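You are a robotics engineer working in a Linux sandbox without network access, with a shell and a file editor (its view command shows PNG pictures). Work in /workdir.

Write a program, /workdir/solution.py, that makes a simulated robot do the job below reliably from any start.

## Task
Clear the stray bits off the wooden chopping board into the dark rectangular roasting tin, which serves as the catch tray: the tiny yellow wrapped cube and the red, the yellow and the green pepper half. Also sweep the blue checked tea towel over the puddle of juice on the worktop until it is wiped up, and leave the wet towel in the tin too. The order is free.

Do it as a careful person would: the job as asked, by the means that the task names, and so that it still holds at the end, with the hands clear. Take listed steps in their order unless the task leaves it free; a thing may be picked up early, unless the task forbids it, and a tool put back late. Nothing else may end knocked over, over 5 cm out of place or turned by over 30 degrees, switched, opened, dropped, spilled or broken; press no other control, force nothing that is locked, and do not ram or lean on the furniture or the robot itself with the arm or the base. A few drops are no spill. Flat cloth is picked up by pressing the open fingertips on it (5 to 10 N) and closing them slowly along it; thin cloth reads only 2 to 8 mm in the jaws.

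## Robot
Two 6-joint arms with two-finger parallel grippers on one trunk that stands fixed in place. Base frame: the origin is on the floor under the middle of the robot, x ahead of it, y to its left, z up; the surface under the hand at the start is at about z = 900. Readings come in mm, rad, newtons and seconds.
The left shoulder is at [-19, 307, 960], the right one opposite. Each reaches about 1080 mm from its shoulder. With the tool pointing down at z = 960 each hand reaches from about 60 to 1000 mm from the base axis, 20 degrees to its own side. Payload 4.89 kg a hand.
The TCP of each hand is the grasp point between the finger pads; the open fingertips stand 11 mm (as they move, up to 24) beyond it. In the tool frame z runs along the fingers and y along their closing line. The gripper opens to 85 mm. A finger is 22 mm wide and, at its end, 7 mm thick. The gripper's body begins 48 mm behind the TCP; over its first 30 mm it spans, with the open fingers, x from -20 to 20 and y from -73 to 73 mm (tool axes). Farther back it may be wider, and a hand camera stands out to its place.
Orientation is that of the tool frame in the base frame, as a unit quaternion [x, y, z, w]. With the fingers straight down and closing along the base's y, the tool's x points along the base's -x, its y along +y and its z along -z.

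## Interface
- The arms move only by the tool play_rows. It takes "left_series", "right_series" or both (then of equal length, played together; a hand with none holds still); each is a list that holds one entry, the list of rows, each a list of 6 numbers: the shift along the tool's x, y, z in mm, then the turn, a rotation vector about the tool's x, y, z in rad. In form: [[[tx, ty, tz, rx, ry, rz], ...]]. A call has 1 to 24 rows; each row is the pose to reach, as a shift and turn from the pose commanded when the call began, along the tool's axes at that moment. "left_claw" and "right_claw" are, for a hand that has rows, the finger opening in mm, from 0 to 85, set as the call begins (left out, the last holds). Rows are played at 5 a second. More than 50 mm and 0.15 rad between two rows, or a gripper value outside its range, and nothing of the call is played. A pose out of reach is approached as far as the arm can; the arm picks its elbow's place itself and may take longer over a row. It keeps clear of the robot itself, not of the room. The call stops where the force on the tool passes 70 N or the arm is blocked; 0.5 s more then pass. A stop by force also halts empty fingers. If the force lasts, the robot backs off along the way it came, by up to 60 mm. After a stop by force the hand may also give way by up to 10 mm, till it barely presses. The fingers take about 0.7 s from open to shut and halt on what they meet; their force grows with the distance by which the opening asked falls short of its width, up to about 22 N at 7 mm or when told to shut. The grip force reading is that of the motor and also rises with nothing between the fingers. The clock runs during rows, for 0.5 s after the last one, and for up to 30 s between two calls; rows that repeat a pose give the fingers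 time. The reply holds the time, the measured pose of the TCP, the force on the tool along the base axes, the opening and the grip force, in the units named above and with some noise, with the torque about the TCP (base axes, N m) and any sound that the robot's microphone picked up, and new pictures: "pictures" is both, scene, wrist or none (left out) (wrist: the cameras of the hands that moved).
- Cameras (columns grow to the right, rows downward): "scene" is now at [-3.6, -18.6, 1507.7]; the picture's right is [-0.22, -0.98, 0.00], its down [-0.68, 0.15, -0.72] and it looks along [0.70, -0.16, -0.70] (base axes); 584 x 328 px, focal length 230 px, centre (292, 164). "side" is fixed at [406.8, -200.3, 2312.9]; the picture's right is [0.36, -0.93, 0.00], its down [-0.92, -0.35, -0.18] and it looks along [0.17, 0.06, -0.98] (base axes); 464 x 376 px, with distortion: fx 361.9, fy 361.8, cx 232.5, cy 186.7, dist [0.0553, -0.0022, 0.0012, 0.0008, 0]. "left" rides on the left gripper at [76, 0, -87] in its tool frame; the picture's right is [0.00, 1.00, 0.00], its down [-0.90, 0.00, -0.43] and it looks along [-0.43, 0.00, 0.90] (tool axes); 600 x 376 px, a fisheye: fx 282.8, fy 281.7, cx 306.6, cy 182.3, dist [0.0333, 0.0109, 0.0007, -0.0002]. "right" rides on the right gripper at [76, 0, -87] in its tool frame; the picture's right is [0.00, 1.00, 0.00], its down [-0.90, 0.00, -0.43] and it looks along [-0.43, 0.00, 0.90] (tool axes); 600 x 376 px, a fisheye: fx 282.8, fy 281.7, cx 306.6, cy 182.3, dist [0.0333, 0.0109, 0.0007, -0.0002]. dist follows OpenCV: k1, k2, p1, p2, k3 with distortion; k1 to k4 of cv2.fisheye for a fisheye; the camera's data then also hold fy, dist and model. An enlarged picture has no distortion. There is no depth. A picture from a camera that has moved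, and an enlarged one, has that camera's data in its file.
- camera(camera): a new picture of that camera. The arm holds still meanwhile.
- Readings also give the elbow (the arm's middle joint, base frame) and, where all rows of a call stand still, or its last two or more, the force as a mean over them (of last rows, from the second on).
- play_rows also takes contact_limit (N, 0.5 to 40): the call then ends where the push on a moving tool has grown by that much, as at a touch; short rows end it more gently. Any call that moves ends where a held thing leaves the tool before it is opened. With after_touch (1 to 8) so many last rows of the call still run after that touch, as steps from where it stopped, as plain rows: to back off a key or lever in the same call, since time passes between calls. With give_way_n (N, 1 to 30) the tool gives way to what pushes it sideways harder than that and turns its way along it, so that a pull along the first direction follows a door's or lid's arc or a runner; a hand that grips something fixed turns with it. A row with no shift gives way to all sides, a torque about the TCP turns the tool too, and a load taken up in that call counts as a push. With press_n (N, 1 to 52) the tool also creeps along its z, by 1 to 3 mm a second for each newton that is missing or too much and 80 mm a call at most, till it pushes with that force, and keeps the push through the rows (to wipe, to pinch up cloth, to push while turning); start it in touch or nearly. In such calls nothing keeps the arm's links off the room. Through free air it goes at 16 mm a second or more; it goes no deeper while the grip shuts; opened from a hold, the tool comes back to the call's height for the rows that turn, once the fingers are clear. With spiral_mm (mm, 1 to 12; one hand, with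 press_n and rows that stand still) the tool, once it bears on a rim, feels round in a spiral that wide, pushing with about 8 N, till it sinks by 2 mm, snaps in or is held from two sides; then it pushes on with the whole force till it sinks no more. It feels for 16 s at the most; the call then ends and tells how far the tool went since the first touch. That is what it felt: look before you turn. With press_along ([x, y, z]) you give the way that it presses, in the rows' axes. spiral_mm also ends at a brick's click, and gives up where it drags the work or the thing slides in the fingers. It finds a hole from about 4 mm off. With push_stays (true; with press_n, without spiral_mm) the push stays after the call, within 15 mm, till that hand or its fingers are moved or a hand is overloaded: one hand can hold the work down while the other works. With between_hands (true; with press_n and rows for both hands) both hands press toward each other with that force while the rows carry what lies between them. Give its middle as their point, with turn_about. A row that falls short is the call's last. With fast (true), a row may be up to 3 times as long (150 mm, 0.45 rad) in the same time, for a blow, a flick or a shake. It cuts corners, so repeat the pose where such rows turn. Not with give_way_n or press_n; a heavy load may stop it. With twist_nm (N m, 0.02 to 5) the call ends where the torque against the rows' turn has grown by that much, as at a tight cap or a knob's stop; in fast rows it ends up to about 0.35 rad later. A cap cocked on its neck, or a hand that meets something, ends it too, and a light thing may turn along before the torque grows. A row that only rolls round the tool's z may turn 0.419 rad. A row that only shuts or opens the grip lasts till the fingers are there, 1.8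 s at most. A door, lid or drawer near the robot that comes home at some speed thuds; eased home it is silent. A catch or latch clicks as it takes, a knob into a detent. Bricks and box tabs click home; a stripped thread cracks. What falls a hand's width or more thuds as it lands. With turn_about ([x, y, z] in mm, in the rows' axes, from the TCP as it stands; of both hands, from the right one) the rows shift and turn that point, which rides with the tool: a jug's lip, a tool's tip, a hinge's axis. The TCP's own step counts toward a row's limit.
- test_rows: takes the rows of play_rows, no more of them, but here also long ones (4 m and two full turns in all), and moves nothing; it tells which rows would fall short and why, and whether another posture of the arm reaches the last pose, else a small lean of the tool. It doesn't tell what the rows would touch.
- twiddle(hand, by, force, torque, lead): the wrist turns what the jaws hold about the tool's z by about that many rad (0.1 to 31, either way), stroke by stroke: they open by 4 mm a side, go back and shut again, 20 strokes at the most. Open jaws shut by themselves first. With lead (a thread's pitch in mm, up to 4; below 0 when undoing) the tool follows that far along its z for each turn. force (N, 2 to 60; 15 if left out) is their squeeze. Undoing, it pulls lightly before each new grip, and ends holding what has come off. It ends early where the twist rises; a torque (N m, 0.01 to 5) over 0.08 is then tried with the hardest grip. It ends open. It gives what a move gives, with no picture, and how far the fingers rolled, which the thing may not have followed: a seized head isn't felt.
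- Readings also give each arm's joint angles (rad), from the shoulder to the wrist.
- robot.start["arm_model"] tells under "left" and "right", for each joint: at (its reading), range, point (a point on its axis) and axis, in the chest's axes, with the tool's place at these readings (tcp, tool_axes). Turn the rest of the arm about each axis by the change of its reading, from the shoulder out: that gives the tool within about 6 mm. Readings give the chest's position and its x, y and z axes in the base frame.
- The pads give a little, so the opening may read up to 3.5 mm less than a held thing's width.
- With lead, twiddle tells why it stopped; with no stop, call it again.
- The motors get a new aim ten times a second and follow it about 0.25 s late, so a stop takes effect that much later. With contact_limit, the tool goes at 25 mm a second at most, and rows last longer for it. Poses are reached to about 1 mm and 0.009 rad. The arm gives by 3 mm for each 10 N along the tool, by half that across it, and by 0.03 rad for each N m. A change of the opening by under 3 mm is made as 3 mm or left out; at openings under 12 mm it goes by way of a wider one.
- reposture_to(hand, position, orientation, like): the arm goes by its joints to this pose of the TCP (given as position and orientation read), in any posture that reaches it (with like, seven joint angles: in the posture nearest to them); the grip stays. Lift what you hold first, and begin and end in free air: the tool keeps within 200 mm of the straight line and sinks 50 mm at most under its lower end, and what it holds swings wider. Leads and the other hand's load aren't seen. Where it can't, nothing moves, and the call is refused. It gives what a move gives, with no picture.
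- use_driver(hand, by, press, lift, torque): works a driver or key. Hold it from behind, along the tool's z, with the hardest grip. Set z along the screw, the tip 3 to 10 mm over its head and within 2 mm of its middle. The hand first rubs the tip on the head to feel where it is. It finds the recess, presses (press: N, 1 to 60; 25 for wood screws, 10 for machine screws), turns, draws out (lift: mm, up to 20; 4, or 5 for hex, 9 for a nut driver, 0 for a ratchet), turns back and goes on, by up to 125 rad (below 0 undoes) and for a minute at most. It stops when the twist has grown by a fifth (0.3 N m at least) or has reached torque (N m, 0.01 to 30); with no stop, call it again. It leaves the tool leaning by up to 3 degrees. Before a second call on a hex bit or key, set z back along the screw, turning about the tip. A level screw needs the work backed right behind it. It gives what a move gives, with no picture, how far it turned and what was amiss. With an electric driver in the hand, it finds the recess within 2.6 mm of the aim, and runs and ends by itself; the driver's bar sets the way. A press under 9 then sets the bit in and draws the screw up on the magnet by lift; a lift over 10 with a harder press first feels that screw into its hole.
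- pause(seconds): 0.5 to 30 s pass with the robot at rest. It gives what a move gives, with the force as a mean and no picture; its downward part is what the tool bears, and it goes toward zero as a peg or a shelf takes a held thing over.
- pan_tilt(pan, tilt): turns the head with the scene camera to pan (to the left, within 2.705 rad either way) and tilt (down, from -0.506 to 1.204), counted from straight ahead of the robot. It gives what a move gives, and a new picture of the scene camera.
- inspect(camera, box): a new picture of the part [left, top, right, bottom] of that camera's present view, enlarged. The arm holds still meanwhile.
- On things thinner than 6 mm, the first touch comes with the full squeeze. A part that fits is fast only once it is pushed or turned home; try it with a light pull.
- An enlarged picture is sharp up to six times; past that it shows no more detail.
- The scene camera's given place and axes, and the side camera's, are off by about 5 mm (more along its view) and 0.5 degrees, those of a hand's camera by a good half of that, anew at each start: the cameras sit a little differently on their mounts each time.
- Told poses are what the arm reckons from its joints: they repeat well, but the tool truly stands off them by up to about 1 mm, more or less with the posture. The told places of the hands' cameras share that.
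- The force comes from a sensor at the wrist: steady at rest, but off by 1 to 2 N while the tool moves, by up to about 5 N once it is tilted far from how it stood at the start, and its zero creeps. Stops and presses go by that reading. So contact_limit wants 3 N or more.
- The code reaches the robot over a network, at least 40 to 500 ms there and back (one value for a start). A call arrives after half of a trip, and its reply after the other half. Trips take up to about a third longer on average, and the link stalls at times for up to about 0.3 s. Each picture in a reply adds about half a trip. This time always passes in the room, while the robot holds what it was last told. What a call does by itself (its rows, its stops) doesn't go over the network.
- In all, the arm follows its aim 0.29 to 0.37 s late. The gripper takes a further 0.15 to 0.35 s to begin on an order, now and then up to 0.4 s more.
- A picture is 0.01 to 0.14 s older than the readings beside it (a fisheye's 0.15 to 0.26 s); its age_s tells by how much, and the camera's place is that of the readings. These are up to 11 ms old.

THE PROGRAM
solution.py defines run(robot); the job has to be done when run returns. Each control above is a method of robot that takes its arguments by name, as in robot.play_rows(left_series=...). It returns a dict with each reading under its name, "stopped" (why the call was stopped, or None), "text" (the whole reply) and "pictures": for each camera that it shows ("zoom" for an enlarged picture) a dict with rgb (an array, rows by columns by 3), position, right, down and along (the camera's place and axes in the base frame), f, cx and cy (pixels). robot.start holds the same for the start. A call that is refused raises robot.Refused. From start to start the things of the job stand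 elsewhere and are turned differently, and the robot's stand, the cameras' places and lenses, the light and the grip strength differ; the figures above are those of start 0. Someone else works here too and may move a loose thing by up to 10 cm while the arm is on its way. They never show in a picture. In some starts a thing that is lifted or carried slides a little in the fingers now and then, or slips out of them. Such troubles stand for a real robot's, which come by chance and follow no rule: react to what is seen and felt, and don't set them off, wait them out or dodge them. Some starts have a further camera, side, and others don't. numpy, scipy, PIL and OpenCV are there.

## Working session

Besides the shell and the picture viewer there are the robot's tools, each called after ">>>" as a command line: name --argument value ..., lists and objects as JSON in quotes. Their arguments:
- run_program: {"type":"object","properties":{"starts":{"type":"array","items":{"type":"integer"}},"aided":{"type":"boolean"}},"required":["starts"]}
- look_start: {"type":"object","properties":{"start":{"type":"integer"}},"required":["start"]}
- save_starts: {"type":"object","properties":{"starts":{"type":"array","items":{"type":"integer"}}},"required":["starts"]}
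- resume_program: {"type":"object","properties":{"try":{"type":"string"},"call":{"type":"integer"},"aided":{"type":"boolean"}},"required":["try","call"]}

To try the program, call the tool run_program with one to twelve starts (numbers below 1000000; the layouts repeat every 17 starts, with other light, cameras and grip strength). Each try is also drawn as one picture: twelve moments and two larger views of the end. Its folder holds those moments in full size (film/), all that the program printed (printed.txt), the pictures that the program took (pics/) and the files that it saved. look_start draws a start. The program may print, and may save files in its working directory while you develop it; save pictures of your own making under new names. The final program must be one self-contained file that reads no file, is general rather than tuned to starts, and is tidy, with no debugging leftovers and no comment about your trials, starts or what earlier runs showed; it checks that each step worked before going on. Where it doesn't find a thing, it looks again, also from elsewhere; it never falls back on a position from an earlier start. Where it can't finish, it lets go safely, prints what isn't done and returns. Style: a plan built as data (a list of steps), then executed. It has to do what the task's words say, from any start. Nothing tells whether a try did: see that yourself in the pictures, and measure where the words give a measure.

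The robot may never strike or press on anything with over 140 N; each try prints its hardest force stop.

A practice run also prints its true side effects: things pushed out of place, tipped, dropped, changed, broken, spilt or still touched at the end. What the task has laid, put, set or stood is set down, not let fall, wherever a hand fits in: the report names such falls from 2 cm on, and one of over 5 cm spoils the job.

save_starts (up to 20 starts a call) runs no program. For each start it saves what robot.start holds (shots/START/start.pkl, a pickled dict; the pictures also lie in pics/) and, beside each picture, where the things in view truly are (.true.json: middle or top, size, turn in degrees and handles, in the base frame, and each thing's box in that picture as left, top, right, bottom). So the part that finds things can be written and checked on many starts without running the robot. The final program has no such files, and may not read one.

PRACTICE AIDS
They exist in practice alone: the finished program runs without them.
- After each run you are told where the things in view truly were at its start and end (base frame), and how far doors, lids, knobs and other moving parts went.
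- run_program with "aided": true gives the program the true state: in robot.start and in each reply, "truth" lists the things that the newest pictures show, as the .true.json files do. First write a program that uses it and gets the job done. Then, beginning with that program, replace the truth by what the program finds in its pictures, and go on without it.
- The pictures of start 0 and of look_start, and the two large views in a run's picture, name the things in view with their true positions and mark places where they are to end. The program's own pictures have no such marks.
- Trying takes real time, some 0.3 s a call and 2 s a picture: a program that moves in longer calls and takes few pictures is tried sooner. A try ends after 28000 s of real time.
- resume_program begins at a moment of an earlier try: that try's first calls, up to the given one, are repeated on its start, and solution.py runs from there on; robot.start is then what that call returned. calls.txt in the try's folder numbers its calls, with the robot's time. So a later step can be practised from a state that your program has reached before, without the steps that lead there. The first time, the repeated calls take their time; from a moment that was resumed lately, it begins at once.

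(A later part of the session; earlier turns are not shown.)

```bash
cd /workdir && cat dev/p1_vision.py
```

```text
"""Clear a chopping board into a roasting tin, wipe up a puddle and leave the towel in the tin.

The right hand does the work. Every picture is redrawn as a top view in base millimetres, in
which things are found by colour, texture and size. Lengths are in mm, angles in rad.
"""
import math
from dataclasses import dataclass
from functools import partial
from typing import Callable

import cv2
import numpy as np
from scipy import ndimage, optimize
from scipy.spatial.transform import Rotation

WORKTOP_Z = 900.0                       # first guess; measured once the camera is calibrated
BOARD_SIZE, BOARD_HEIGHT = (367.0, 248.0), 18.0
TIN_SIZE, TIN_HEIGHT, TIN_FLOOR = (350.0, 270.0), 65.0, 4.0
TIN_RIM, TIN_HANDLE = 8.0, 28.0
MAX_OPENING = 85.0
FINGER_WIDTH = 22.0
CAMERA_AXES = ("right", "down", "along")


@dataclass(frozen=True)
class Kind:
    """What a bit looks like, and how high it is seen and held above what it lies on."""
    colour: str
    area: tuple
    length: tuple
    outline_height: float
    tip_height: float


CUBE = "yellow cube"
KINDS = {
    CUBE: Kind("wrapper", (450, 1500), (26, 50), 6.0, 2.5),
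    "red pepper half": Kind("red", (1500, 4300), (54, 90), 25.0, 6.0),
    "yellow pepper half": Kind("yellow", (2400, 5400), (58, 94), 27.0, 6.0),
    "green pepper half": Kind("green", (2400, 6200), (62, 110), 26.0, 6.0),
}


# ------------------------------------------------------------------------------ geometry

def unit(angle):
    return np.array([math.cos(angle), math.sin(angle)])


def distance(a, b):
    """The distance of two points on the plan."""
    return math.hypot(a[0] - b[0], a[1] - b[1])


def half_turn(angle):
    """The angle of the same line within a quarter turn of zero."""
    return (angle + math.pi / 2) % math.pi - math.pi / 2


def attitude(yaw=0.0, lean=0.0):
    """Fingers down and closing along the base's y, then leant to point ahead, then turned."""
    return Rotation.from_euler("ZY", [yaw, -lean]) * Rotation.from_quat([0, 1, 0, 0])


def tip_reach(opening):
    """How far the fingertips stand beyond the TCP at this opening."""
    return float(np.interp(opening, [0, 25, 40, 56, 72, 85], [24.5, 24, 22.8, 20.3, 16.2, 11]))


@dataclass
class Rectangle:
    centre: np.ndarray
    angle: float
    size: tuple

    @property
    def axes(self):
        return np.array([unit(self.angle), unit(self.angle + math.pi / 2)])

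    def to_base(self, local):
        return self.centre + np.asarray(local) @ self.axes

    def to_local(self, points):
        return (np.asarray(points) - self.centre) @ self.axes.T

    def depth(self, points):
        """How far points lie inside the outline; negative outside."""
        return (np.array(self.size) / 2 - np.abs(self.to_local(points))).min(axis=-1)

    def ends(self, gaps):
        """Points that lie by these gaps beyond either end of the second axis."""
        return self.to_base([(across * self.size[0] / 2, side * (self.size[1] / 2 + gap))
                             for side in (-1, 1) for across in (-1, 0, 1) for gap in gaps])


def project(picture, points):
    """The columns and rows at which a camera shows points."""
    rays = np.asarray(points, float) - picture["position"]
    x, y, z = (rays @ picture[axis] for axis in CAMERA_AXES)
    if picture.get("model") == "fisheye":
        radius = np.hypot(x, y) + 1e-9
        angle = np.arctan2(radius, z)
        scale = angle * np.polyval([*picture["dist"][::-1], 1], angle ** 2) / radius
    else:
        scale = 1 / np.maximum(z, 1e-3)
    return (picture["f"] * x * scale + picture["cx"],
            picture.get("fy", picture["f"]) * y * scale + picture["cy"])


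def hidden_by_hand(picture, points):
    """Which points the gripper hides from its own camera."""
    tcp, rotation, opening = picture["hand"]
    camera = (picture["position"] - tcp) @ rotation.as_matrix()
    rays = (points - picture["position"]) @ rotation.as_matrix()
    reach = (FINGER_WIDTH / 2 + 2 - camera[0]) / np.minimum(rays[..., 0], -1e-3)
    y, z = np.abs(camera[1] + reach * rays[..., 1]), camera[2] + reach * rays[..., 2]
    finger = (y > 0.35 * opening - 4) & (y < opening / 2 + 16) & (z < tip_reach(opening) + 4)
    return finger | ((y > opening / 2) & (y < 90) & (z < -5)) | (z < -32)


class TopView:
    """A picture redrawn on a level plane: columns run along the base's x, rows along its y."""

    def __init__(self, picture, centre, radius, z, grain=1.0):
        self.z, self.grain, self.eye = z, grain, picture["position"]
        self.origin = np.asarray(centre[:2], float) - radius
        steps = np.arange(0, 2 * radius, grain)
        self.xy = self.origin + np.dstack(np.meshgrid(steps, steps))
        points = np.dstack([self.xy, np.full(self.xy.shape[:2], z)])
        u, v = (a.astype(np.float32) for a in project(picture, points))
        rgb = picture["rgb"].astype(np.float32)
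        shrink = grain * picture["f"] / math.dist(self.eye, [*centre[:2], z])
        rgb = cv2.GaussianBlur(rgb, (0, 0), max(0.5, 0.45 * shrink))
        self.rgb = cv2.remap(rgb, u, v, cv2.INTER_LINEAR, borderMode=cv2.BORDER_REPLICATE)
        self.valid = (u > 1) & (v > 1) & (u < rgb.shape[1] - 2) & (v < rgb.shape[0] - 2)
        if picture.get("model") == "fisheye":
            self.valid &= np.hypot(u - picture["cx"], v - picture["cy"]) < 1.1 * picture["f"]
        if "hand" in picture:
            self.valid &= ~hidden_by_hand(picture, points)
        red, self.light, blue = np.moveaxis(np.log(self.rgb + 6), 2, 0)
        self.redness, self.yellowness = red - self.light, self.light - blue
        # Stone, wood, metal and their shadows all have a tint near zero, in warm or cool light.
        self.tint = self.yellowness - 2 * self.redness
        if self.valid.any():
            self.tint -= np.median(self.tint[self.valid])

    def blur(self, image, mm):
        return cv2.GaussianBlur(image.astype(np.float32), (0, 0), mm / self.grain)

    def morph(self, mask, operation, mm):
        width = 2 * round(mm / self.grain / 2) + 1
        disc = cv2.getStructuringElement(cv2.MORPH_ELLIPSE, (width, width))
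        return cv2.morphologyEx(mask.astype(np.uint8), operation, disc) > 0

    def grow(self, mask, mm):
        return self.morph(mask, cv2.MORPH_DILATE, 2 * mm)

    def solid(self, mask, gap, neck):
        """The mask with gaps and holes filled and with thin parts taken off."""
        filled = ndimage.binary_fill_holes(self.morph(mask & self.valid, cv2.MORPH_CLOSE, gap))
        return self.morph(filled, cv2.MORPH_OPEN, neck)

    def area(self, mask):
        return float(mask.sum()) * self.grain ** 2

    def blobs(self, mask, least_area):
        labels, count = ndimage.label(mask)
        areas = np.bincount(labels.ravel(), minlength=count + 1) * self.grain ** 2
        return [labels == k for k in range(1, count + 1) if areas[k] >= least_area]

    def whole(self, blob):
        """Whether a blob lies all in view."""
        seen = ndimage.binary_erosion(self.valid, iterations=2)
        return (blob & ~seen).sum() * self.grain < 6

    def outline(self, blob):
        contours, _ = cv2.findContours(blob.astype(np.uint8), cv2.RETR_EXTERNAL, cv2.CHAIN_APPROX_NONE)
        return self.origin + max(contours, key=len)[:, 0] * self.grain

    def at_height(self, points, z):
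        """Where points of this view truly are if they lie at another height."""
        return self.eye[:2] + (points - self.eye[:2]) * (self.eye[2] - z) / (self.eye[2] - self.z)

    def shown_at(self, points, z):
        """Where this view shows points that lie at another height."""
        return self.eye[:2] + (points - self.eye[:2]) * (self.eye[2] - self.z) / (self.eye[2] - z)

    def sample(self, image, points):
        columns, rows = np.moveaxis((points - self.origin) / self.grain, -1, 0)
        return ndimage.map_coordinates(np.asarray(image, np.float32), [rows, columns], order=1, mode="nearest")

    def room(self, free):
        """The distance to the nearest place that is not free; negative within such places."""
        return self.grain * (ndimage.distance_transform_edt(free) - ndimage.distance_transform_edt(~free))

    def speckle(self):
        """The usual fine contrast round each place: high on granite, low on smooth things."""
        fine = np.abs(self.light - self.blur(self.light, 4))
        window = 2 * round(7 / self.grain) + 1
        return cv2.medianBlur(np.clip(fine * 1000, 0, 255).astype(np.uint8), window) / 1000


# ------------------------------------------------------------------------------ finding things

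def fit_box(view, feature, size, height, step):
    """The box with its top in the view's plane within whose outline a feature rises by about a step.

    Gives its rectangle and how much of the outline is borne out, from 0 to 1.
    """
    rise = np.dstack(np.gradient(view.blur(feature, 3))[::-1]) * 8 / (view.grain * step)
    rise /= np.sqrt(1 + (rise ** 2).sum(axis=2, keepdims=True))
    rise[view.grow(~view.valid, 8)] = 0
    edges = [(np.roll([side * size[axis] / 2, along], axis), np.roll([-side, 0.0], axis))
             for axis in (0, 1) for side in (-1, 1)
             for along in np.arange(20 - size[1 - axis] / 2, size[1 - axis] / 2 - 19, 4)]
    places, normals = (np.array(part) for part in zip(*edges))
    middle = view.xy.mean(axis=(0, 1))

    def silhouette(box):
        top, inward = box.to_base(places), normals @ box.axes
        foot = view.shown_at(top, view.z - height)
        return np.where(((foot - top) * inward).sum(axis=1, keepdims=True) < 0, foot, top), inward

    def best_place(angle):
        points, inward = silhouette(Rectangle(middle, angle, size))
        cells = np.round((points - middle) / view.grain).astype(int)
        half = np.abs(cells).max()
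        kernel = np.zeros((2 * half + 1, 2 * half + 1, 2), np.float32)
        np.add.at(kernel, (cells[:, 1] + half, cells[:, 0] + half), inward)
        score = sum(cv2.filter2D(rise[..., k], -1, kernel[..., k], borderType=cv2.BORDER_CONSTANT)
                    for k in (0, 1))
        return score.max(), *view.xy.reshape(-1, 2)[score.argmax()], angle

    def misfit(guess):
        points, inward = silhouette(Rectangle(guess[:2], guess[2] / 200, size))
        return -sum(view.sample(rise[..., k], points) @ inward[:, k] for k in (0, 1)) / len(points)

    _, x, y, angle = max(best_place(angle) for angle in np.radians(np.arange(0, 180, 3)))
    start = np.array([x, y, 200 * angle])
    result = optimize.minimize(misfit, start, method="Nelder-Mead",
                               options={"initial_simplex": start + 4 * np.eye(4, 3), "xatol": 0.2})
    return Rectangle(result.x[:2], result.x[2] / 200 % math.pi, size), -result.fun


def stands_out(view, feature, box, step):
    """Whether a feature is clearly higher just inside a rectangle than round it."""
    depth = box.depth(view.xy)
    inside, around = (view.valid & (np.abs(depth - middle) < 15) for middle in (20, -30))
    return inside.any() and around.any() and np.median(feature[inside]) > np.median(feature[around]) + step


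def find_tin(picture, near, radius, worktop):
    view = TopView(picture, near, radius, worktop + TIN_HEIGHT, 3.0)
    rim, quality = fit_box(view, -view.light, tuple(side - TIN_RIM for side in TIN_SIZE), TIN_HEIGHT, 0.5)
    if quality < 0.3 or not stands_out(view, -view.light, rim, 0.25):
        return None
    return Rectangle(rim.centre, rim.angle, TIN_SIZE)


def find_board(picture, near, radius, worktop):
    view = TopView(picture, near, radius, worktop + BOARD_HEIGHT, 3.0)
    warmth = view.redness + view.yellowness
    board, quality = fit_box(view, warmth, BOARD_SIZE, 0.0, 0.3)
    return board if quality > 0.3 and stands_out(view, warmth, board, 0.2) else None


@dataclass
class Patch:
    """A flat thing as one top view shows it."""
    view: TopView
    mask: np.ndarray

    @property
    def points(self):
        return self.view.xy[self.mask]

    @property
    def centre(self):
        return self.points.mean(axis=0)

    @property
    def angle(self):
        """The direction of its long side."""
        _, (width, height), degrees = cv2.minAreaRect(self.view.outline(self.mask).astype(np.float32))
        return half_turn(math.radians(degrees + (90 if width < height else 0)))


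def cloth_mask(view):
    blue = (view.yellowness < -0.2) & (view.yellowness + view.redness < -0.33)
    return view.solid(view.morph(blue, cv2.MORPH_OPEN, 4), 30, 14)


def find_towel(picture, near, radius, z):
    view = TopView(picture, near, radius, z, 2.0)
    blobs = view.blobs(cloth_mask(view), 8000)
    return Patch(view, max(blobs, key=np.sum)) if blobs else None


def juice_mask(view):
    """What has the faint yellow tint of juice."""
    tint = view.blur(view.tint, 2.5)
    return view.valid & (tint > 0.12) & ~view.grow(cloth_mask(view), 8)


def juice_left(picture, puddle):
    """How many square millimetres of a puddle are still wet; None if its place is not in plain view."""
    view = TopView(picture, puddle.centre, 120, puddle.view.z, 2.0)
    place = puddle.view.sample(puddle.mask, view.xy) > 0.5
    if (place & (~view.valid | view.grow(cloth_mask(view), 8))).sum() > 0.03 * place.sum():
        return None
    return view.area(view.morph(juice_mask(view), cv2.MORPH_OPEN, 4) & view.grow(place, 15))


def find_puddle(picture, near, radius, worktop):
    """A smooth, tinted patch that has speckled worktop of like brightness all round it."""
    view = TopView(picture, near, radius, worktop, 2.0)
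    speckle, best, least = view.speckle(), None, 0.8
    for blob in view.blobs(view.solid(juice_mask(view), 8, 8), 800):
        ring = view.grow(blob, 30) & ~view.grow(blob, 10) & view.valid
        if not view.whole(blob) or np.percentile(view.tint[blob], 90) > 0.6:
            continue
        if np.abs(np.percentile(view.light[ring], [25, 75]) - np.median(view.light[blob])).max() > 0.5:
            continue
        if abs(np.median(view.redness[ring]) - np.median(view.redness[blob])) > 0.15:
            continue
        smoothness = np.median(speckle[blob]) / (np.percentile(speckle[ring], 25) + 1e-3)
        if smoothness < least:
            best, least = Patch(view, blob), smoothness
    return best


@dataclass
class Bit:
    name: str
    view: TopView
    mask: np.ndarray
    outline: np.ndarray
    centre: np.ndarray
    support: float


def colour_masks(view):
    """For each colour of the bits, the solid shapes that have it."""
    vivid = view.tint > 0.4
    mostly_green = view.blur(vivid & (view.redness < 0.1), 6) > 0.5 * view.blur(vivid, 6)
    masks = {
        "red": view.solid((view.tint < -0.6) & (view.redness > 0.55), 5, 9),
        "green": view.solid((view.tint > 0.55) & mostly_green, 5, 15),
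        "yellow": view.solid(vivid & ~mostly_green, 5, 21),
    }
    large = np.zeros_like(view.valid)
    for mask in masks.values():
        for blob in view.blobs(mask, KINDS[CUBE].area[1]):
            large |= blob
    masks["wrapper"] = view.solid((view.tint > 0.3) & ~view.grow(large, 3), 17, 7)
    return masks


def find_bits(view, support_at):
    """Everything in a view that has the colour and size of one of the bits."""
    masks = colour_masks(view)
    bits = []
    for name, kind in KINDS.items():
        for blob in view.blobs(masks[kind.colour], kind.area[0]):
            support = support_at(view.at_height(view.xy[blob].mean(axis=0), view.z + kind.outline_height))
            outline = view.at_height(view.outline(blob), support + kind.outline_height)
            polygon = outline.astype(np.float32)
            area, length = cv2.contourArea(polygon), 2 * cv2.minEnclosingCircle(polygon)[1]
            if not (kind.area[0] < area < kind.area[1] and kind.length[0] < length < kind.length[1]):
                continue
            if not view.whole(blob) or area < 0.85 * cv2.contourArea(cv2.convexHull(polygon)):
                continue
            if name == CUBE and np.percentile(view.tint[blob], 90) < 0.5:
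                continue
            centre = view.at_height(view.xy[blob].mean(axis=0), support + kind.outline_height)
            bits.append(Bit(name, view, blob, outline, centre, support))
    return bits


@dataclass
class Grasp:
    centre: np.ndarray
    yaw: float
    width: float
    opening: float
    z: float
    cost: float


def room_round(bit, board):
    """Maps of the room to other things and to anything that is not bare board."""
    view = bit.view
    own = view.grow(bit.mask, 6) | ~view.valid
    on_board = board.depth(view.xy)
    plain = np.abs(view.blur(view.tint, 1)) < 0.25
    sharp = np.abs(view.light - view.blur(view.light, 2)) > 0.07
    sharp = view.solid(sharp & ~own & (on_board > 4), 9, 3)
    wood = plain & ~sharp & (on_board > 0)
    stone = plain & (view.speckle() > 0.035) & (on_board < 0)
    free = view.morph(wood | stone | own, cv2.MORPH_CLOSE, 3)
    return view.room(free), view.room(wood | own)


def plan_grasp(bit, board, tin, failures, keep_yaw=None):
    """The way to close the fingers on a bit that is narrow, square to its sides, roomy and untried."""
    kind, view = KINDS[bit.name], bit.view
    room, bare_room = room_round(bit, board)
    local = bit.outline - bit.centre
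    avoid = [grasp.yaw for grasp in failures if distance(grasp.centre, bit.centre) < 15]

    def sides(yaw, shift, half):
        across, closing = local @ unit(yaw), local @ unit(yaw + math.pi / 2)
        strip = closing[np.abs(across - np.clip(shift, across.min() + 1, across.max() - 1)) <= half]
        return np.array([strip.min(), strip.max()])

    grasps = []
    for yaw in np.radians(np.arange(-90, 90, 3)):
        for shift in (0.0,) if bit.name == CUBE else (-8.0, -4.0, 0.0, 4.0, 8.0):
            low, high = sides(yaw, shift, FINGER_WIDTH / 2)
            width = high - low
            opening = min(MAX_OPENING, width + 22)
            centre = bit.centre + shift * unit(yaw) + (low + high) / 2 * unit(yaw + math.pi / 2)
            slant = (sides(yaw, shift + 7, 3) - sides(yaw, shift - 7, 3)) / 14
            tipping = width - min(np.ptp(sides(yaw + turn, shift, FINGER_WIDTH / 2)) for turn in (-0.2, 0, 0.2))
            hand = Rectangle(centre, yaw, (FINGER_WIDTH, opening))
            fingers = view.shown_at(hand.ends((3, 10)), bit.support + kind.outline_height)
            cost = (0.3 * width + 2.5 * max(0, width - 70) + 6 * max(0, width - 77) + 0.6 * abs(shift)
                    + 22 * abs(slant[1] - slant[0]) + 10 * abs(slant.sum()) + 2.5 * tipping
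                    + 1.5 * np.clip(10 - view.sample(room, fingers).min(), 0, 25)
                    + 0.5 * np.clip(10 - view.sample(bare_room, fingers).min(), 0, 20)
                    + 3 * np.clip(tin.depth(hand.ends((30,))).max() + 10, 0, 40)
                    + sum(30 for other in avoid if abs(half_turn(yaw - other)) < 0.3))
            if keep_yaw is not None:
                cost += min(8, 15 * abs(half_turn(yaw - keep_yaw)))
            aim = yaw if keep_yaw is None else keep_yaw + half_turn(yaw - keep_yaw)
            z = bit.support + kind.tip_height + tip_reach(width)
            grasps.append(Grasp(centre, aim, width, opening, z, cost))
    return min(grasps, key=lambda grasp: grasp.cost)


def remounted(picture, correction):
    """The picture with its camera shifted and turned along and about its own axes."""
    axes = np.array([picture[axis] for axis in CAMERA_AXES])
    turned = Rotation.from_rotvec(correction[3:6]).as_matrix().T @ axes
    return {**picture, "position": picture["position"] + correction[:3] @ axes, **dict(zip(CAMERA_AXES, turned))}


def calibrate(pictures, centre, worktop):
    """The camera's mounting error and the worktop's height that make views of the stone agree."""
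    patch, slack = 18, 24
    views = [TopView(picture, centre, 150, worktop) for picture in pictures]
    fine = [view.light - view.blur(view.light, 6) for view in views]
    matches = []
    for k in range(1, len(views)):
        usable = ~views[0].grow(~(views[0].valid & views[k].valid), patch + 8)
        for row in range(patch + slack, 300 - patch - slack, 20):
            for column in range(patch + slack, 300 - patch - slack, 20):
                if not usable[row, column]:
                    continue
                wanted, searched = (image[row - half:row + half + 1, column - half:column + half + 1]
                                    for image, half in ((fine[0], patch), (fine[k], patch + slack)))
                score = cv2.matchTemplate(searched, wanted, cv2.TM_CCOEFF_NORMED)
                j, i = np.unravel_index(score.argmax(), score.shape)
                if score[j, i] > 0.7 and 0 < min(i, j) and max(i, j) < 2 * slack:
                    lines = score[j, i - 1:i + 2], score[j - 1:j + 2, i]
                    peak = np.array([i, j]) + [(a - c) / (2 * (a - 2 * b + c)) for a, b, c in lines]
                    place = views[0].xy[row, column]
                    matches.append((k, *place, *(place + peak - slack)))
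    if len(matches) < 60 or len({match[0] for match in matches}) < 2:
        return None
    matches = np.array(matches)

    def landing(k, places, guess):
        told, true = pictures[k], remounted(pictures[k], guess)
        rays = np.c_[places, np.full(len(places), worktop)] - told["position"]
        rays = rays @ np.array([told[a] for a in CAMERA_AXES]).T @ np.array([true[a] for a in CAMERA_AXES])
        return true["position"][:2] + rays[:, :2] * (worktop + guess[6] - true["position"][2]) / rays[:, 2:]

    def misfit(guess):
        pairs = [(k, matches[matches[:, 0] == k]) for k in range(1, len(views))]
        return np.concatenate([(landing(0, pair[:, 1:3], guess) - landing(k, pair[:, 3:5], guess)).ravel()
                               for k, pair in pairs])

    spread = np.array([3, 3, 3, 0.005, 0.005, 0.005, 4])
    result = optimize.least_squares(lambda guess: np.r_[misfit(guess), 2 * guess / spread], np.zeros(7),
                                    x_scale=spread, loss="soft_l1")
    if np.median(np.abs(misfit(result.x))) > 1.0:
        return None
    return result.x[:6], worktop + result.x[6]
```

```bash
cd /workdir && cat dev/p2_job.py
```

```text
# ------------------------------------------------------------------------------ the arm

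GRIP_FORCE = 4.5                        # newtons; enough to carry a bit, far too little to crush it
FINGER_STEP = 3.1                       # the gripper makes no smaller change of its opening


class Arm:
    """One hand with its camera; poses are those of the TCP in the base frame."""

    def __init__(self, robot, side):
        self.robot, self.side, self.reading = robot, side, robot.start
        self.asked_opening = self.opening
        self.correction = np.zeros(6)
        self.lens = robot.start["pictures"][side]
        self.mount = {axis: self.rotation.inv().apply(self.lens[axis]) for axis in CAMERA_AXES}
        self.camera_offset = self.rotation.inv().apply(self.lens["position"] - self.position)

    @property
    def position(self):
        return np.array(self.reading[f"{self.side}_position"], float)

    @property
    def rotation(self):
        return Rotation.from_quat(self.reading[f"{self.side}_orientation"])

    @property
    def opening(self):
        return self.reading[f"{self.side}_opening"]

    @property
    def squeeze(self):
        return self.reading[f"{self.side}_grasp_force"]

    @property
    def yaw(self):
        x, y, _ = self.rotation.apply([0, 1, 0])
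        return math.atan2(-x, y)

    def play(self, poses, opening=None, **options):
        """Play poses as rows; tells whether they all ran."""
        if opening is not None:
            self.asked_opening = options[f"{self.side}_claw"] = float(np.clip(opening, 0, MAX_OPENING))
        for first in range(0, len(poses), 24):
            back, start = self.rotation.inv(), self.position
            rows = [np.r_[back.apply(position - start), (back * rotation).as_rotvec()].tolist()
                    for position, rotation in poses[first:first + 24]]
            self.reading = self.robot.play_rows(**{f"{self.side}_series": [rows]}, **options)
            if self.reading["stopped"]:
                return False
        return True

    def move(self, position, rotation=None, step=40.0, opening=None, settle=0):
        """Go in a straight line, easing in and out."""
        start, begin = self.position, self.rotation
        shift = np.asarray(position, float) - start
        turn = np.zeros(3) if rotation is None else (begin.inv() * rotation).as_rotvec()
        count = max(1, math.ceil(max(np.linalg.norm(shift) / step, np.linalg.norm(turn) / 0.13)))
        speeds = np.r_[0.35, 0.7, np.ones(count - 1), 0.7, 0.35] if count > 1 else np.ones(2)
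        shares = np.r_[np.cumsum(speeds) / speeds.sum(), np.ones(settle)]
        return self.play([(start + shift * s, begin * Rotation.from_rotvec(turn * s)) for s in shares], opening)

    def rise(self, z, step=30.0):
        """Go straight up to a height, if the hand is below it."""
        return self.position[2] > z - 5 or self.move([*self.position[:2], z], step=step)

    def feel_down(self, place, z, rotation, slow=14):
        """Go down over a place, slowly at the end; tells whether the height was reached without a touch."""
        top = max(self.position[2], z)
        slow_from = min(top, z + slow)
        heights = np.r_[np.linspace(top, slow_from, math.ceil((top - slow_from) / 20) + 1)[1:],
                        np.linspace(slow_from, z, max(1, math.ceil((slow_from - z) / 2)) + 1)[1:]]
        return self.play([(np.array([*place[:2], height]), rotation) for height in heights], contact_limit=4)

    def set_fingers(self, opening, rows=1, **options):
        return self.play([(self.position, self.rotation)] * rows, opening, **options)

    def close_gently(self, width):
        """Close step by step on a thing of about this width; tells whether the fingers came to press on it."""
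        while self.squeeze < GRIP_FORCE and self.asked_opening > max(width - 16, 6):
            self.set_fingers(self.asked_opening - FINGER_STEP * (2 if self.asked_opening > width + 5 else 1))
        return self.squeeze >= GRIP_FORCE

    def rub(self, place, force):
        """Slide to a place on a level surface, pressing on it."""
        count = max(2, math.ceil(distance(self.position, place) / 16))
        points = np.linspace(self.position[:2], place, count + 1)[1:]
        rotation = attitude(self.yaw)
        return all(self.play([(np.array([*point, self.position[2]]), rotation) for point in part], press_n=force)
                   for part in np.array_split(points, math.ceil(count / 24)))

    def seen_by_hand(self, picture):
        return remounted({**picture, "hand": (self.position, self.rotation, self.opening)}, self.correction)

    def wide_picture(self):
        return self.seen_by_hand(self.robot.camera(camera=self.side)["pictures"][self.side])

    def close_picture(self, centre, radius):
        """An enlarged picture of a level disc."""
        camera = {**self.lens, **{axis: self.rotation.apply(way) for axis, way in self.mount.items()},
                  "position": self.position + self.rotation.apply(self.camera_offset)}
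        rim = np.asarray(centre, float) + [[*radius * unit(k * math.pi / 6), 0] for k in range(12)]
        rows, columns = self.lens["rgb"].shape[:2]
        u, v = project(camera, rim)
        left, top = int(np.clip(u.min(), 0, columns - 41)), int(np.clip(v.min(), 0, rows - 41))
        box = [left, top, int(np.clip(u.max(), left + 40, columns - 1)), int(np.clip(v.max(), top + 40, rows - 1))]
        return self.seen_by_hand(self.robot.inspect(camera=self.side, box=box)["pictures"]["zoom"])


# ------------------------------------------------------------------------------ the job

TOWEL = "towel"
CARRY_HEIGHT = 120.0                    # of the TCP over the worktop; takes a bit over the tin's rim
HOVER_HEIGHT = 145.0
FOLDED_TOWEL_LIFT, LOOSE_TOWEL_LIFT = 320.0, 460.0
FOLDED_TOWEL_AREA = 58000.0
CLOTH_OPENING = (1.5, 24.0)
PINCH_FORCE, WIPE_FORCE = 7.0, 6.0
TRACE_OF_JUICE = 40.0                   # square millimetres
OPEN_ABOVE = 640.0                      # farther ahead than this, wall cupboards hang over the worktop
LOOKOUTS = (                            # TCP and lean for pictures of the right hand's workspace
    ((400, -460, 1320), 0.0),
    ((540, -460, 1280), 0.3),
    ((420, -150, 1300), 0.1),
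    ((420, -740, 1280), 0.1),
    ((560, -200, 1260), 0.3),
    ((520, -680, 1220), 0.3),
)


class Unfinished(Exception):
    """A step could not be brought to its end."""


class Job:
    def __init__(self, robot):
        self.robot = robot
        self.arm = Arm(robot, "right")
        self.worktop = WORKTOP_Z
        self.tin = self.board = self.puddle = None
        self.head_shift = np.zeros(2)       # from the head camera's measure of the tin to the hand camera's
        self.last_seen = {}                 # place of each bit and of the towel
        self.stowed = {}                    # place of each bit in the tin, along the tin's own axes
        self.look_alikes = {}               # for each bit, points of its colour that belong to other things
        self.holding = None
        self.towel_lift = FOLDED_TOWEL_LIFT

    # ---- moving and looking

    def travel(self, position, rotation, opening=None):
        """Take the hand somewhere, above the things on the worktop, and let it come to rest."""
        self.arm.rise(self.worktop + CARRY_HEIGHT)
        self.arm.move(position, rotation, opening=opening, settle=1)
        if math.dist(self.arm.position, position) > 3:
            self.arm.move(position, rotation, settle=1)
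        return math.dist(self.arm.position, position) < 6

    def let_go(self):
        """Open the fingers where they are and draw the hand straight up."""
        self.arm.set_fingers(60 if self.holding == TOWEL else self.arm.opening + 16, rows=3)
        self.last_seen[self.holding], self.holding = self.arm.position[:2], None
        self.arm.rise(self.worktop + CARRY_HEIGHT, step=20)

    def free_the_hand(self):
        """Lower whatever is held until it rests on something, and leave it there."""
        if self.holding:
            self.arm.feel_down(self.arm.position, self.worktop + 22, attitude(self.arm.yaw), slow=60)
            self.let_go()

    def look_over(self, place, radius, height=330.0, lean=0.0, yaw=0.0):
        """A picture of a place from above; for a far place the hand stays back and leans."""
        centre = np.array([*place[:2], self.worktop + 20])
        if lean >= 0:
            lean = max(lean, min(0.35, (math.hypot(*place[:2]) - 860) / 400))
        rotation = attitude(yaw, lean)
        self.travel(centre - rotation.apply([0, 0, height]), rotation, None if self.holding else MAX_OPENING)
        return self.arm.close_picture(centre, radius)

    def lookout_pictures(self):
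        for position, lean in LOOKOUTS:
            self.travel(position, attitude(0, lean), MAX_OPENING)
            yield self.arm.wide_picture(), (position[0] + 60, position[1])

    def note_tin(self, tin):
        """Take a new measure of the tin, and tell how far it has moved."""
        turn = half_turn(tin.angle - self.tin.angle)
        moved = distance(tin.centre, self.tin.centre) + abs(turn) * TIN_SIZE[1] / 2
        self.tin = Rectangle(tin.centre, self.tin.angle + turn, TIN_SIZE)
        return moved

    def look_at_tin(self):
        """Measure the tin in a picture from right above it, and give that picture."""
        for lean in (0.0, 0.0, 0.25, -0.2):
            picture = self.look_over(self.tin.centre, 250, lean=lean)
            tin = find_tin(picture, self.tin.centre, 330, self.worktop)
            if tin and self.note_tin(tin) < 40:
                return picture
        raise Unfinished("the tin could not be measured")

    def tin_by_head(self):
        picture = self.robot.camera(camera="scene")["pictures"]["scene"]
        tin = find_tin(picture, self.tin.centre, 330, self.worktop)
        return tin and Rectangle(tin.centre + self.head_shift, tin.angle, TIN_SIZE)

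    def tin_has_moved(self):
        """With the hand busy, let the head camera follow the tin."""
        tin = self.tin_by_head()
        if tin and (distance(tin.centre, self.tin.centre) > 16 or abs(half_turn(tin.angle - self.tin.angle)) > 0.15):
            self.note_tin(tin)
            return True
        return False

    def in_tin(self, place):
        return self.tin.depth(place) > 15

    def support_at(self, place):
        if self.tin.depth(place) > 0:
            return self.worktop + TIN_FLOOR
        return self.worktop + (BOARD_HEIGHT if self.board.depth(place) > 0 else 0)

    def is_look_alike(self, bit):
        points = self.look_alikes.get(bit.name, [])
        return (len(points) > 0 and np.linalg.norm(points - bit.centre, axis=1).min() < 28
                and not self.in_tin(bit.centre) and self.board.depth(bit.centre) < 5)

    def bits_in(self, picture, place, radius):
        """Of each kind, the bit in a picture that lies nearest to where it was last seen."""
        view = TopView(picture, place, radius, self.worktop + BOARD_HEIGHT)
        bits = [bit for bit in find_bits(view, self.support_at) if not self.is_look_alike(bit)]
        bits.sort(key=lambda bit: -distance(bit.centre, self.last_seen.get(bit.name, self.board.centre)))
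        return {bit.name: bit for bit in bits}

    # ---- preparation

    def park_left_hand(self):
        left = Arm(self.robot, "left")
        aside = [380, max(300, left.position[1]), 1290]
        if not any(left.move(aside) and math.dist(left.position, aside) < 30 for _ in range(2)):
            raise Unfinished("the left hand is blocked")

    def survey(self):
        for picture, near in self.lookout_pictures():
            self.tin = self.tin or find_tin(picture, near, 520, self.worktop)
            self.board = self.board or find_board(picture, near, 520, self.worktop)
            self.puddle = self.puddle or find_puddle(picture, near, 520, self.worktop)
            towel = find_towel(picture, near, 520, self.worktop + 10)
            if towel:
                self.last_seen[TOWEL] = towel.centre
            if self.tin and self.board and self.puddle and TOWEL in self.last_seen:
                return
        if not (self.tin and self.board):
            raise Unfinished("the tin or the board is nowhere to be seen")

    def calibrate_camera(self):
        """Look at the stone round the puddle from several sides, which also outlines the puddle."""
        if self.puddle is None:
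            raise Unfinished("no open stretch of worktop is known")
        centre = self.puddle.centre
        pictures = [self.look_over(centre, 150, height, lean, yaw)
                    for height, lean, yaw in ((230, 0, 0), (200, 0, -1.1), (200, -0.35, 0), (260, 0.2, 1.1))]
        result = calibrate(pictures, centre, self.worktop)
        if result is None:
            raise Unfinished("the views of the worktop do not agree")
        self.arm.correction, self.worktop = result
        picture = remounted(pictures[0], self.arm.correction)
        self.puddle = find_puddle(picture, centre, 150, self.worktop) or self.puddle

    def measure_tin(self):
        """Measure the tin with the hand camera, and turn the head to keep watch on it."""
        self.look_at_tin()
        x, y = self.tin.centre
        eye = self.robot.start["pictures"]["scene"]["position"]
        self.robot.pan_tilt(pan=math.atan2(y, x), tilt=min(1.2, math.atan2(eye[2] - self.worktop, math.hypot(x, y))))
        tin = self.tin_by_head()
        if tin and distance(tin.centre, self.tin.centre) < 25:
            self.head_shift = self.tin.centre - tin.centre

    def look_at_board(self, lean=0.0):
        """Outline the board; gives its top view and the bits that lie on it."""
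        picture = self.look_over(self.board.centre, 260, lean=lean)
        self.board = find_board(picture, self.board.centre, 330, self.worktop) or self.board
        view = TopView(picture, self.board.centre, 300, self.worktop + BOARD_HEIGHT)
        return view, [bit for bit in find_bits(view, self.support_at) if self.board.depth(bit.centre) > 0]

    def measure_board(self):
        """Note where the bits lie, and what else has their colours."""
        for lean in (0.0, 0.25):
            view, bits = self.look_at_board(lean)
            masks = colour_masks(view)
            masks["wrapper"] |= masks["yellow"]
            for bit in bits:
                others = masks[KINDS[bit.name].colour] & (self.board.depth(view.xy) < 0) & ~view.grow(bit.mask, 5)
                self.last_seen[bit.name], self.look_alikes[bit.name] = bit.centre, view.xy[others]
            if all(name in self.last_seen for name in KINDS):
                return

    # ---- the bits

    def clear(self, name):
        failures = []
        for _ in range(7):
            bit = self.locate_bit(name)
            if self.in_tin(bit.centre):
                self.stowed[name] = self.tin.to_local(bit.centre)
                return
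            grip_height = self.pick(bit, failures)
            if grip_height and self.set_down(grip_height) and name in self.count_bits_in_tin():
                return
        raise Unfinished(f"the {name} could not be moved")

    def locate_bit(self, name):
        """Look for a bit where it was last seen, then on the board and in the tin, then all round."""
        last = self.last_seen.get(name, self.board.centre)
        views = [(last, 0.0), (self.board.centre, 0.0), (self.tin.centre, 0.0), (last, 0.3)]
        views += [(last + 200 * unit(k * math.pi / 2), 0.2) for k in range(4)]
        for place, lean in views:
            bit = self.bits_in(self.look_over(place, 230, lean=lean), place, 240).get(name)
            if bit:
                self.last_seen[name] = bit.centre
                return bit
        raise Unfinished(f"the {name} is nowhere to be seen")

    def aim(self, bit, failures):
        """Hover over a bit and correct the grasp from there; gives bit and grasp once they agree."""
        grasp = plan_grasp(bit, self.board, self.tin, failures)
        for _ in range(4):
            if not self.travel([*grasp.centre, self.worktop + HOVER_HEIGHT], attitude(grasp.yaw), grasp.opening):
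                break
            picture = self.arm.close_picture([*bit.centre, bit.support + 15], 105)
            bit = self.bits_in(picture, bit.centre, 125).get(bit.name)
            if bit is None:
                break
            self.last_seen[bit.name] = bit.centre
            before, grasp = grasp, plan_grasp(bit, self.board, self.tin, failures, grasp.yaw)
            if distance(grasp.centre, before.centre) < 12 and abs(grasp.yaw - before.yaw) < 0.35:
                return bit, grasp
        return None, grasp

    def pick(self, bit, failures):
        """Grip and lift a bit; gives the height of the TCP over the bit's underside, or None."""
        arm = self.arm
        bit, grasp = self.aim(bit, failures)
        failures.append(grasp)
        if bit is None:
            return None
        rotation = attitude(grasp.yaw)
        arm.move([*grasp.centre, arm.position[2] - 15], rotation, opening=grasp.opening)
        if not arm.feel_down(grasp.centre, grasp.z, rotation):
            if arm.position[2] > grasp.z + 3 + 2 * len(failures):
                return None
            arm.move(arm.position + [0, 0, 3])
        self.holding = bit.name
        if not arm.close_gently(grasp.width) or arm.opening < grasp.width - 14:
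            self.let_go()
            return None
        grip_height = arm.position[2] - bit.support
        return grip_height if self.carry_bit(arm.position[:2], rotation, 18) else None

    def holds_bit(self):
        """Tighten a grip that has slackened, and open the hand if the bit has left it."""
        if self.arm.squeeze < 2.5 and (self.arm.squeeze < 0.8 or not self.arm.close_gently(self.arm.opening + 6)):
            self.let_go()
        return self.holding is not None

    def carry_bit(self, place, rotation, step):
        """Take the held bit over a place; tells whether it is still held."""
        for _ in range(3):
            arrived = self.arm.move([*place, self.worktop + CARRY_HEIGHT], rotation, step)
            if not self.holds_bit():
                return False
            if arrived:
                return True
        raise Unfinished("the hand is blocked")

    def free_place_in_tin(self):
        """A place on the tin's floor, clear of the bits that lie there and if possible of the middle."""
        taken = [place for name, place in self.stowed.items() if name != self.holding]
        places = [(along, across) for along in (-86, -43, 0, 43, 86) for across in (-44, 0, 44)]
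        return self.tin.to_base(max(places, key=lambda place: 0.1 * abs(place[0]) + 0.05 * abs(place[1])
                                    + min([85] + [distance(place, other) for other in taken])))

    def set_down(self, grip_height):
        """Lower the held bit into the tin until it rests there; tells whether it got that far."""
        arm, floor = self.arm, self.worktop + TIN_FLOOR + grip_height
        tin_in_doubt = True
        for _ in range(5):
            place, rotation = self.free_place_in_tin(), attitude(half_turn(self.tin.angle - math.pi / 2))
            if not self.carry_bit(place, rotation, 28):
                return False
            if tin_in_doubt and self.tin_has_moved():
                continue
            arm.feel_down(place, floor - 6, rotation, slow=26)
            if arm.position[2] < floor + 30 or not tin_in_doubt:
                self.let_go()
                return True
            if not self.holds_bit():
                return False
            self.look_at_tin()
            tin_in_doubt = False
        raise Unfinished("the tin could not be reached")

    def count_bits_in_tin(self):
        """Look into the tin, and note which bits lie there."""
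        bits = self.bits_in(self.look_at_tin(), self.tin.centre, 240)
        inside = {name: bit.centre for name, bit in bits.items() if self.in_tin(bit.centre)}
        self.last_seen.update(inside)
        self.stowed.update({name: self.tin.to_local(place) for name, place in inside.items()})
        return inside

    def check_board(self):
        for bit in self.look_at_board()[1]:
            self.last_seen[bit.name] = bit.centre
            self.clear(bit.name)

    def check_tin(self):
        inside = self.count_bits_in_tin()
        for name in KINDS:
            if name not in inside:
                self.clear(name)

    # ---- the towel

    def locate_towel(self):
        """Look for the towel where it was last seen, else all round, until it lies in the middle of the view."""
        for _ in range(5):
            last = self.last_seen.get(TOWEL)
            towel = None if last is None else find_towel(self.look_over(last, 270), last, 380, self.worktop + 10)
            if towel and distance(towel.centre, last) < 30:
                return towel
            sightings = (find_towel(picture, near, 520, self.worktop + 10) for picture, near in self.lookout_pictures())
            towel = towel or next(filter(None, sightings), None)
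            if towel is None:
                break
            self.last_seen[TOWEL] = towel.centre
        raise Unfinished("the towel is nowhere to be seen")

    def choose_pinch(self, towel, tried):
        """A place and a yaw near the towel's middle, away from its hem, the tin's wall and the bits."""
        points = towel.points
        cost = (np.linalg.norm(points - towel.centre, axis=1)
                + 4 * np.maximum(0, 45 - towel.view.room(towel.mask)[towel.mask])
                + 6 * np.maximum(0, 80 - np.abs(self.tin.depth(points))))
        for other, gap in [(self.tin.to_base(p), 85) for p in self.stowed.values()] + [(p, 25) for p in tried]:
            cost += 5 * np.maximum(0, gap - np.linalg.norm(points - other, axis=1))
        place = points[cost.argmin()]
        if self.tin.depth(place) < -120:
            return place, towel.angle
        to_end, to_side = np.array(TIN_SIZE) / 2 - np.abs(self.tin.to_local(place))
        return place, half_turn(self.tin.angle + (0 if to_end < to_side else math.pi / 2))

    def pinch_towel(self):
        arm, tried = self.arm, []
        for _ in range(6):
            towel = self.locate_towel()
            place, yaw = self.choose_pinch(towel, tried)
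            self.travel([*place, self.worktop + HOVER_HEIGHT], attitude(yaw), MAX_OPENING)
            view = TopView(arm.wide_picture(), place, 160, towel.view.z, 2.0)
            to_hem = view.sample(view.room(cloth_mask(view) | view.grow(~view.valid, 8)), place[None])[0]
            if to_hem < 0.8 * towel.view.sample(towel.view.room(towel.mask), place[None])[0] - 10:
                continue
            tried.append(place)
            arm.feel_down(place, self.worktop + 8, attitude(yaw))
            self.holding = TOWEL
            for share in np.linspace(0, 1, 20 if self.in_tin(place) else 7):
                arm.set_fingers(np.interp(share, [0, 0.5, 1], [MAX_OPENING, 48, 0]), rows=4, press_n=PINCH_FORCE)
                if arm.squeeze > 12 and arm.opening > CLOTH_OPENING[1]:
                    break
            if CLOTH_OPENING[0] < arm.opening < CLOTH_OPENING[1]:
                folded = towel.view.area(towel.mask) > FOLDED_TOWEL_AREA and distance(place, towel.centre) < 30
                self.towel_lift = FOLDED_TOWEL_LIFT if folded else LOOSE_TOWEL_LIFT
                return
            self.let_go()
        raise Unfinished("the towel could not be picked up")

    def holds_towel(self):
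        """Open the hand if the towel has left it."""
        if self.holding and self.arm.reading["stopped"]:
            self.arm.set_fingers(0, rows=3)
        if self.holding and self.arm.opening < CLOTH_OPENING[0]:
            self.let_go()
        return self.holding is not None

    def carry_towel(self, place, yaw):
        """Lift the towel clear and take it over a place; tells whether it is still held."""
        arm, z = self.arm, self.worktop + self.towel_lift
        x, y, height = arm.position
        legs = [([min(x, OPEN_ABOVE), y, z], arm.yaw)] if height < z - 20 else []
        for position, heading in legs + [([*place, z], yaw)]:
            for _ in range(3):
                arrived = arm.move(position, attitude(heading), step=22, settle=2)
                if not self.holds_towel():
                    return False
                if arrived:
                    break
        return True

    def way_is_clear(self, start, end):
        """Whether the hand can slide along the worktop without meeting the tin or the board."""
        points = np.linspace(start[:2], end[:2], 30)
        return self.tin.depth(points).max() < -TIN_HANDLE - 40 and self.board.depth(points).max() < -40

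    def sweep_puddle(self):
        """Press the held towel to and fro over the puddle, lane by lane; tells whether it is still held."""
        arm = self.arm
        self.tin_has_moved()
        (near, right), (far, left) = self.puddle.points.min(axis=0), self.puddle.points.max(axis=0)
        lanes = np.linspace(right + 14, left - 14, max(2, math.ceil((left - right - 28) / 32) + 1))
        strokes = [(np.array([far + 35, y]), np.array([near - 15, y])) for y in lanes]
        ends = [end for stroke in strokes if self.way_is_clear(*stroke) for end in stroke]
        if not ends:
            raise Unfinished("there is no room to wipe")
        if arm.position[2] > self.worktop + 60 or not self.way_is_clear(arm.position, ends[0]):
            if not self.carry_towel(ends[0], 0.0):
                return False
            arm.move([*ends[0], self.worktop + 130], step=18)
            arm.feel_down(ends[0], self.worktop + 22, attitude(), slow=30)
        for end in ends + [ends[0]]:
            arm.rub(end, WIPE_FORCE)
            if not self.holds_towel():
                return False
        return True

    def puddle_is_gone(self):
        """Look at the puddle's place from where the hand is, else from nearer by."""
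        centre = self.puddle.centre
        wet = juice_left(self.arm.close_picture([*centre, self.worktop], 130), self.puddle)
        if wet is None and not self.holding:
            wet = juice_left(self.look_over(centre, 130, 230), self.puddle)
        return wet is not None and wet < TRACE_OF_JUICE

    def wipe(self):
        if self.puddle is None:
            self.survey()
        if self.puddle is None:
            raise Unfinished("the puddle is nowhere to be seen")
        for _ in range(5):
            if not self.holds_towel():
                self.pinch_towel()
            if self.sweep_puddle():
                self.carry_towel(self.tin.centre, 0.0)
                if self.puddle_is_gone():
                    return
        raise Unfinished("juice is left on the worktop")

    def towel_is_in_tin(self):
        picture = self.look_over(self.tin.centre, 270)
        self.note_tin(find_tin(picture, self.tin.centre, 330, self.worktop) or self.tin)
        towel = find_towel(picture, self.tin.centre, 300, self.worktop + TIN_HEIGHT)
        return towel is not None and towel.view.area(self.tin.depth(towel.points) < -4) < 300

    def stow_towel(self):
        arm = self.arm
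        for _ in range(7):
            if not self.holds_towel():
                if self.towel_is_in_tin():
                    return
                self.pinch_towel()
            yaw = half_turn(self.tin.angle - 0.6) + 0.6
            if not self.carry_towel(self.tin.centre, yaw) or self.tin_has_moved():
                continue
            arm.move([*self.tin.centre, self.worktop + 130], attitude(yaw), step=18)
            if self.holds_towel():
                arm.feel_down(self.tin.centre, self.worktop + 35, attitude(yaw), slow=24)
                self.let_go()
                arm.rise(self.worktop + 220)
        raise Unfinished("the towel does not lie all in the tin")

    # ---- the end

    def check_worktop(self):
        if self.puddle is None:
            raise Unfinished("the puddle was not found")
        self.look_over(self.puddle.centre, 130, 230)
        if not self.puddle_is_gone():
            self.wipe()
            self.stow_towel()

    def withdraw(self):
        x, y, _ = self.arm.position
        if not self.travel([min(x, OPEN_ABOVE), y, self.worktop + 350], attitude(), MAX_OPENING):
            raise Unfinished("the hand is blocked")


@dataclass
class Step:
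    title: str
    action: Callable
    essential: bool = False             # without it no later step can be done


def make_plan(job):
    return [
        Step("move the left hand aside", job.park_left_hand, essential=True),
        Step("find the things", job.survey, essential=True),
        Step("calibrate the hand camera", job.calibrate_camera),
        Step("measure the tin", job.measure_tin, essential=True),
        Step("find the bits on the board", job.measure_board),
        *[Step(f"put the {name} in the tin", partial(job.clear, name)) for name in KINDS],
        Step("see that the board is clear", job.check_board),
        Step("see that all the bits lie in the tin", job.check_tin),
        Step("wipe up the puddle", job.wipe),
        Step("lay the towel in the tin", job.stow_towel),
        Step("see that the worktop is dry", job.check_worktop),
        Step("withdraw the hand", job.withdraw),
    ]


def run(robot):
    job = Job(robot)
    plan = make_plan(job)
    undone = []
    for number, step in enumerate(plan):
        try:
            step.action()
        except (Unfinished, robot.Refused) as trouble:
            undone.append(f"{step.title} ({trouble})")
            job.free_the_hand()
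            if step.essential:
                undone += [later.title for later in plan[number + 1:]]
                break
    print("Not done: " + "; ".join(undone) if undone else "All steps are done.")
```

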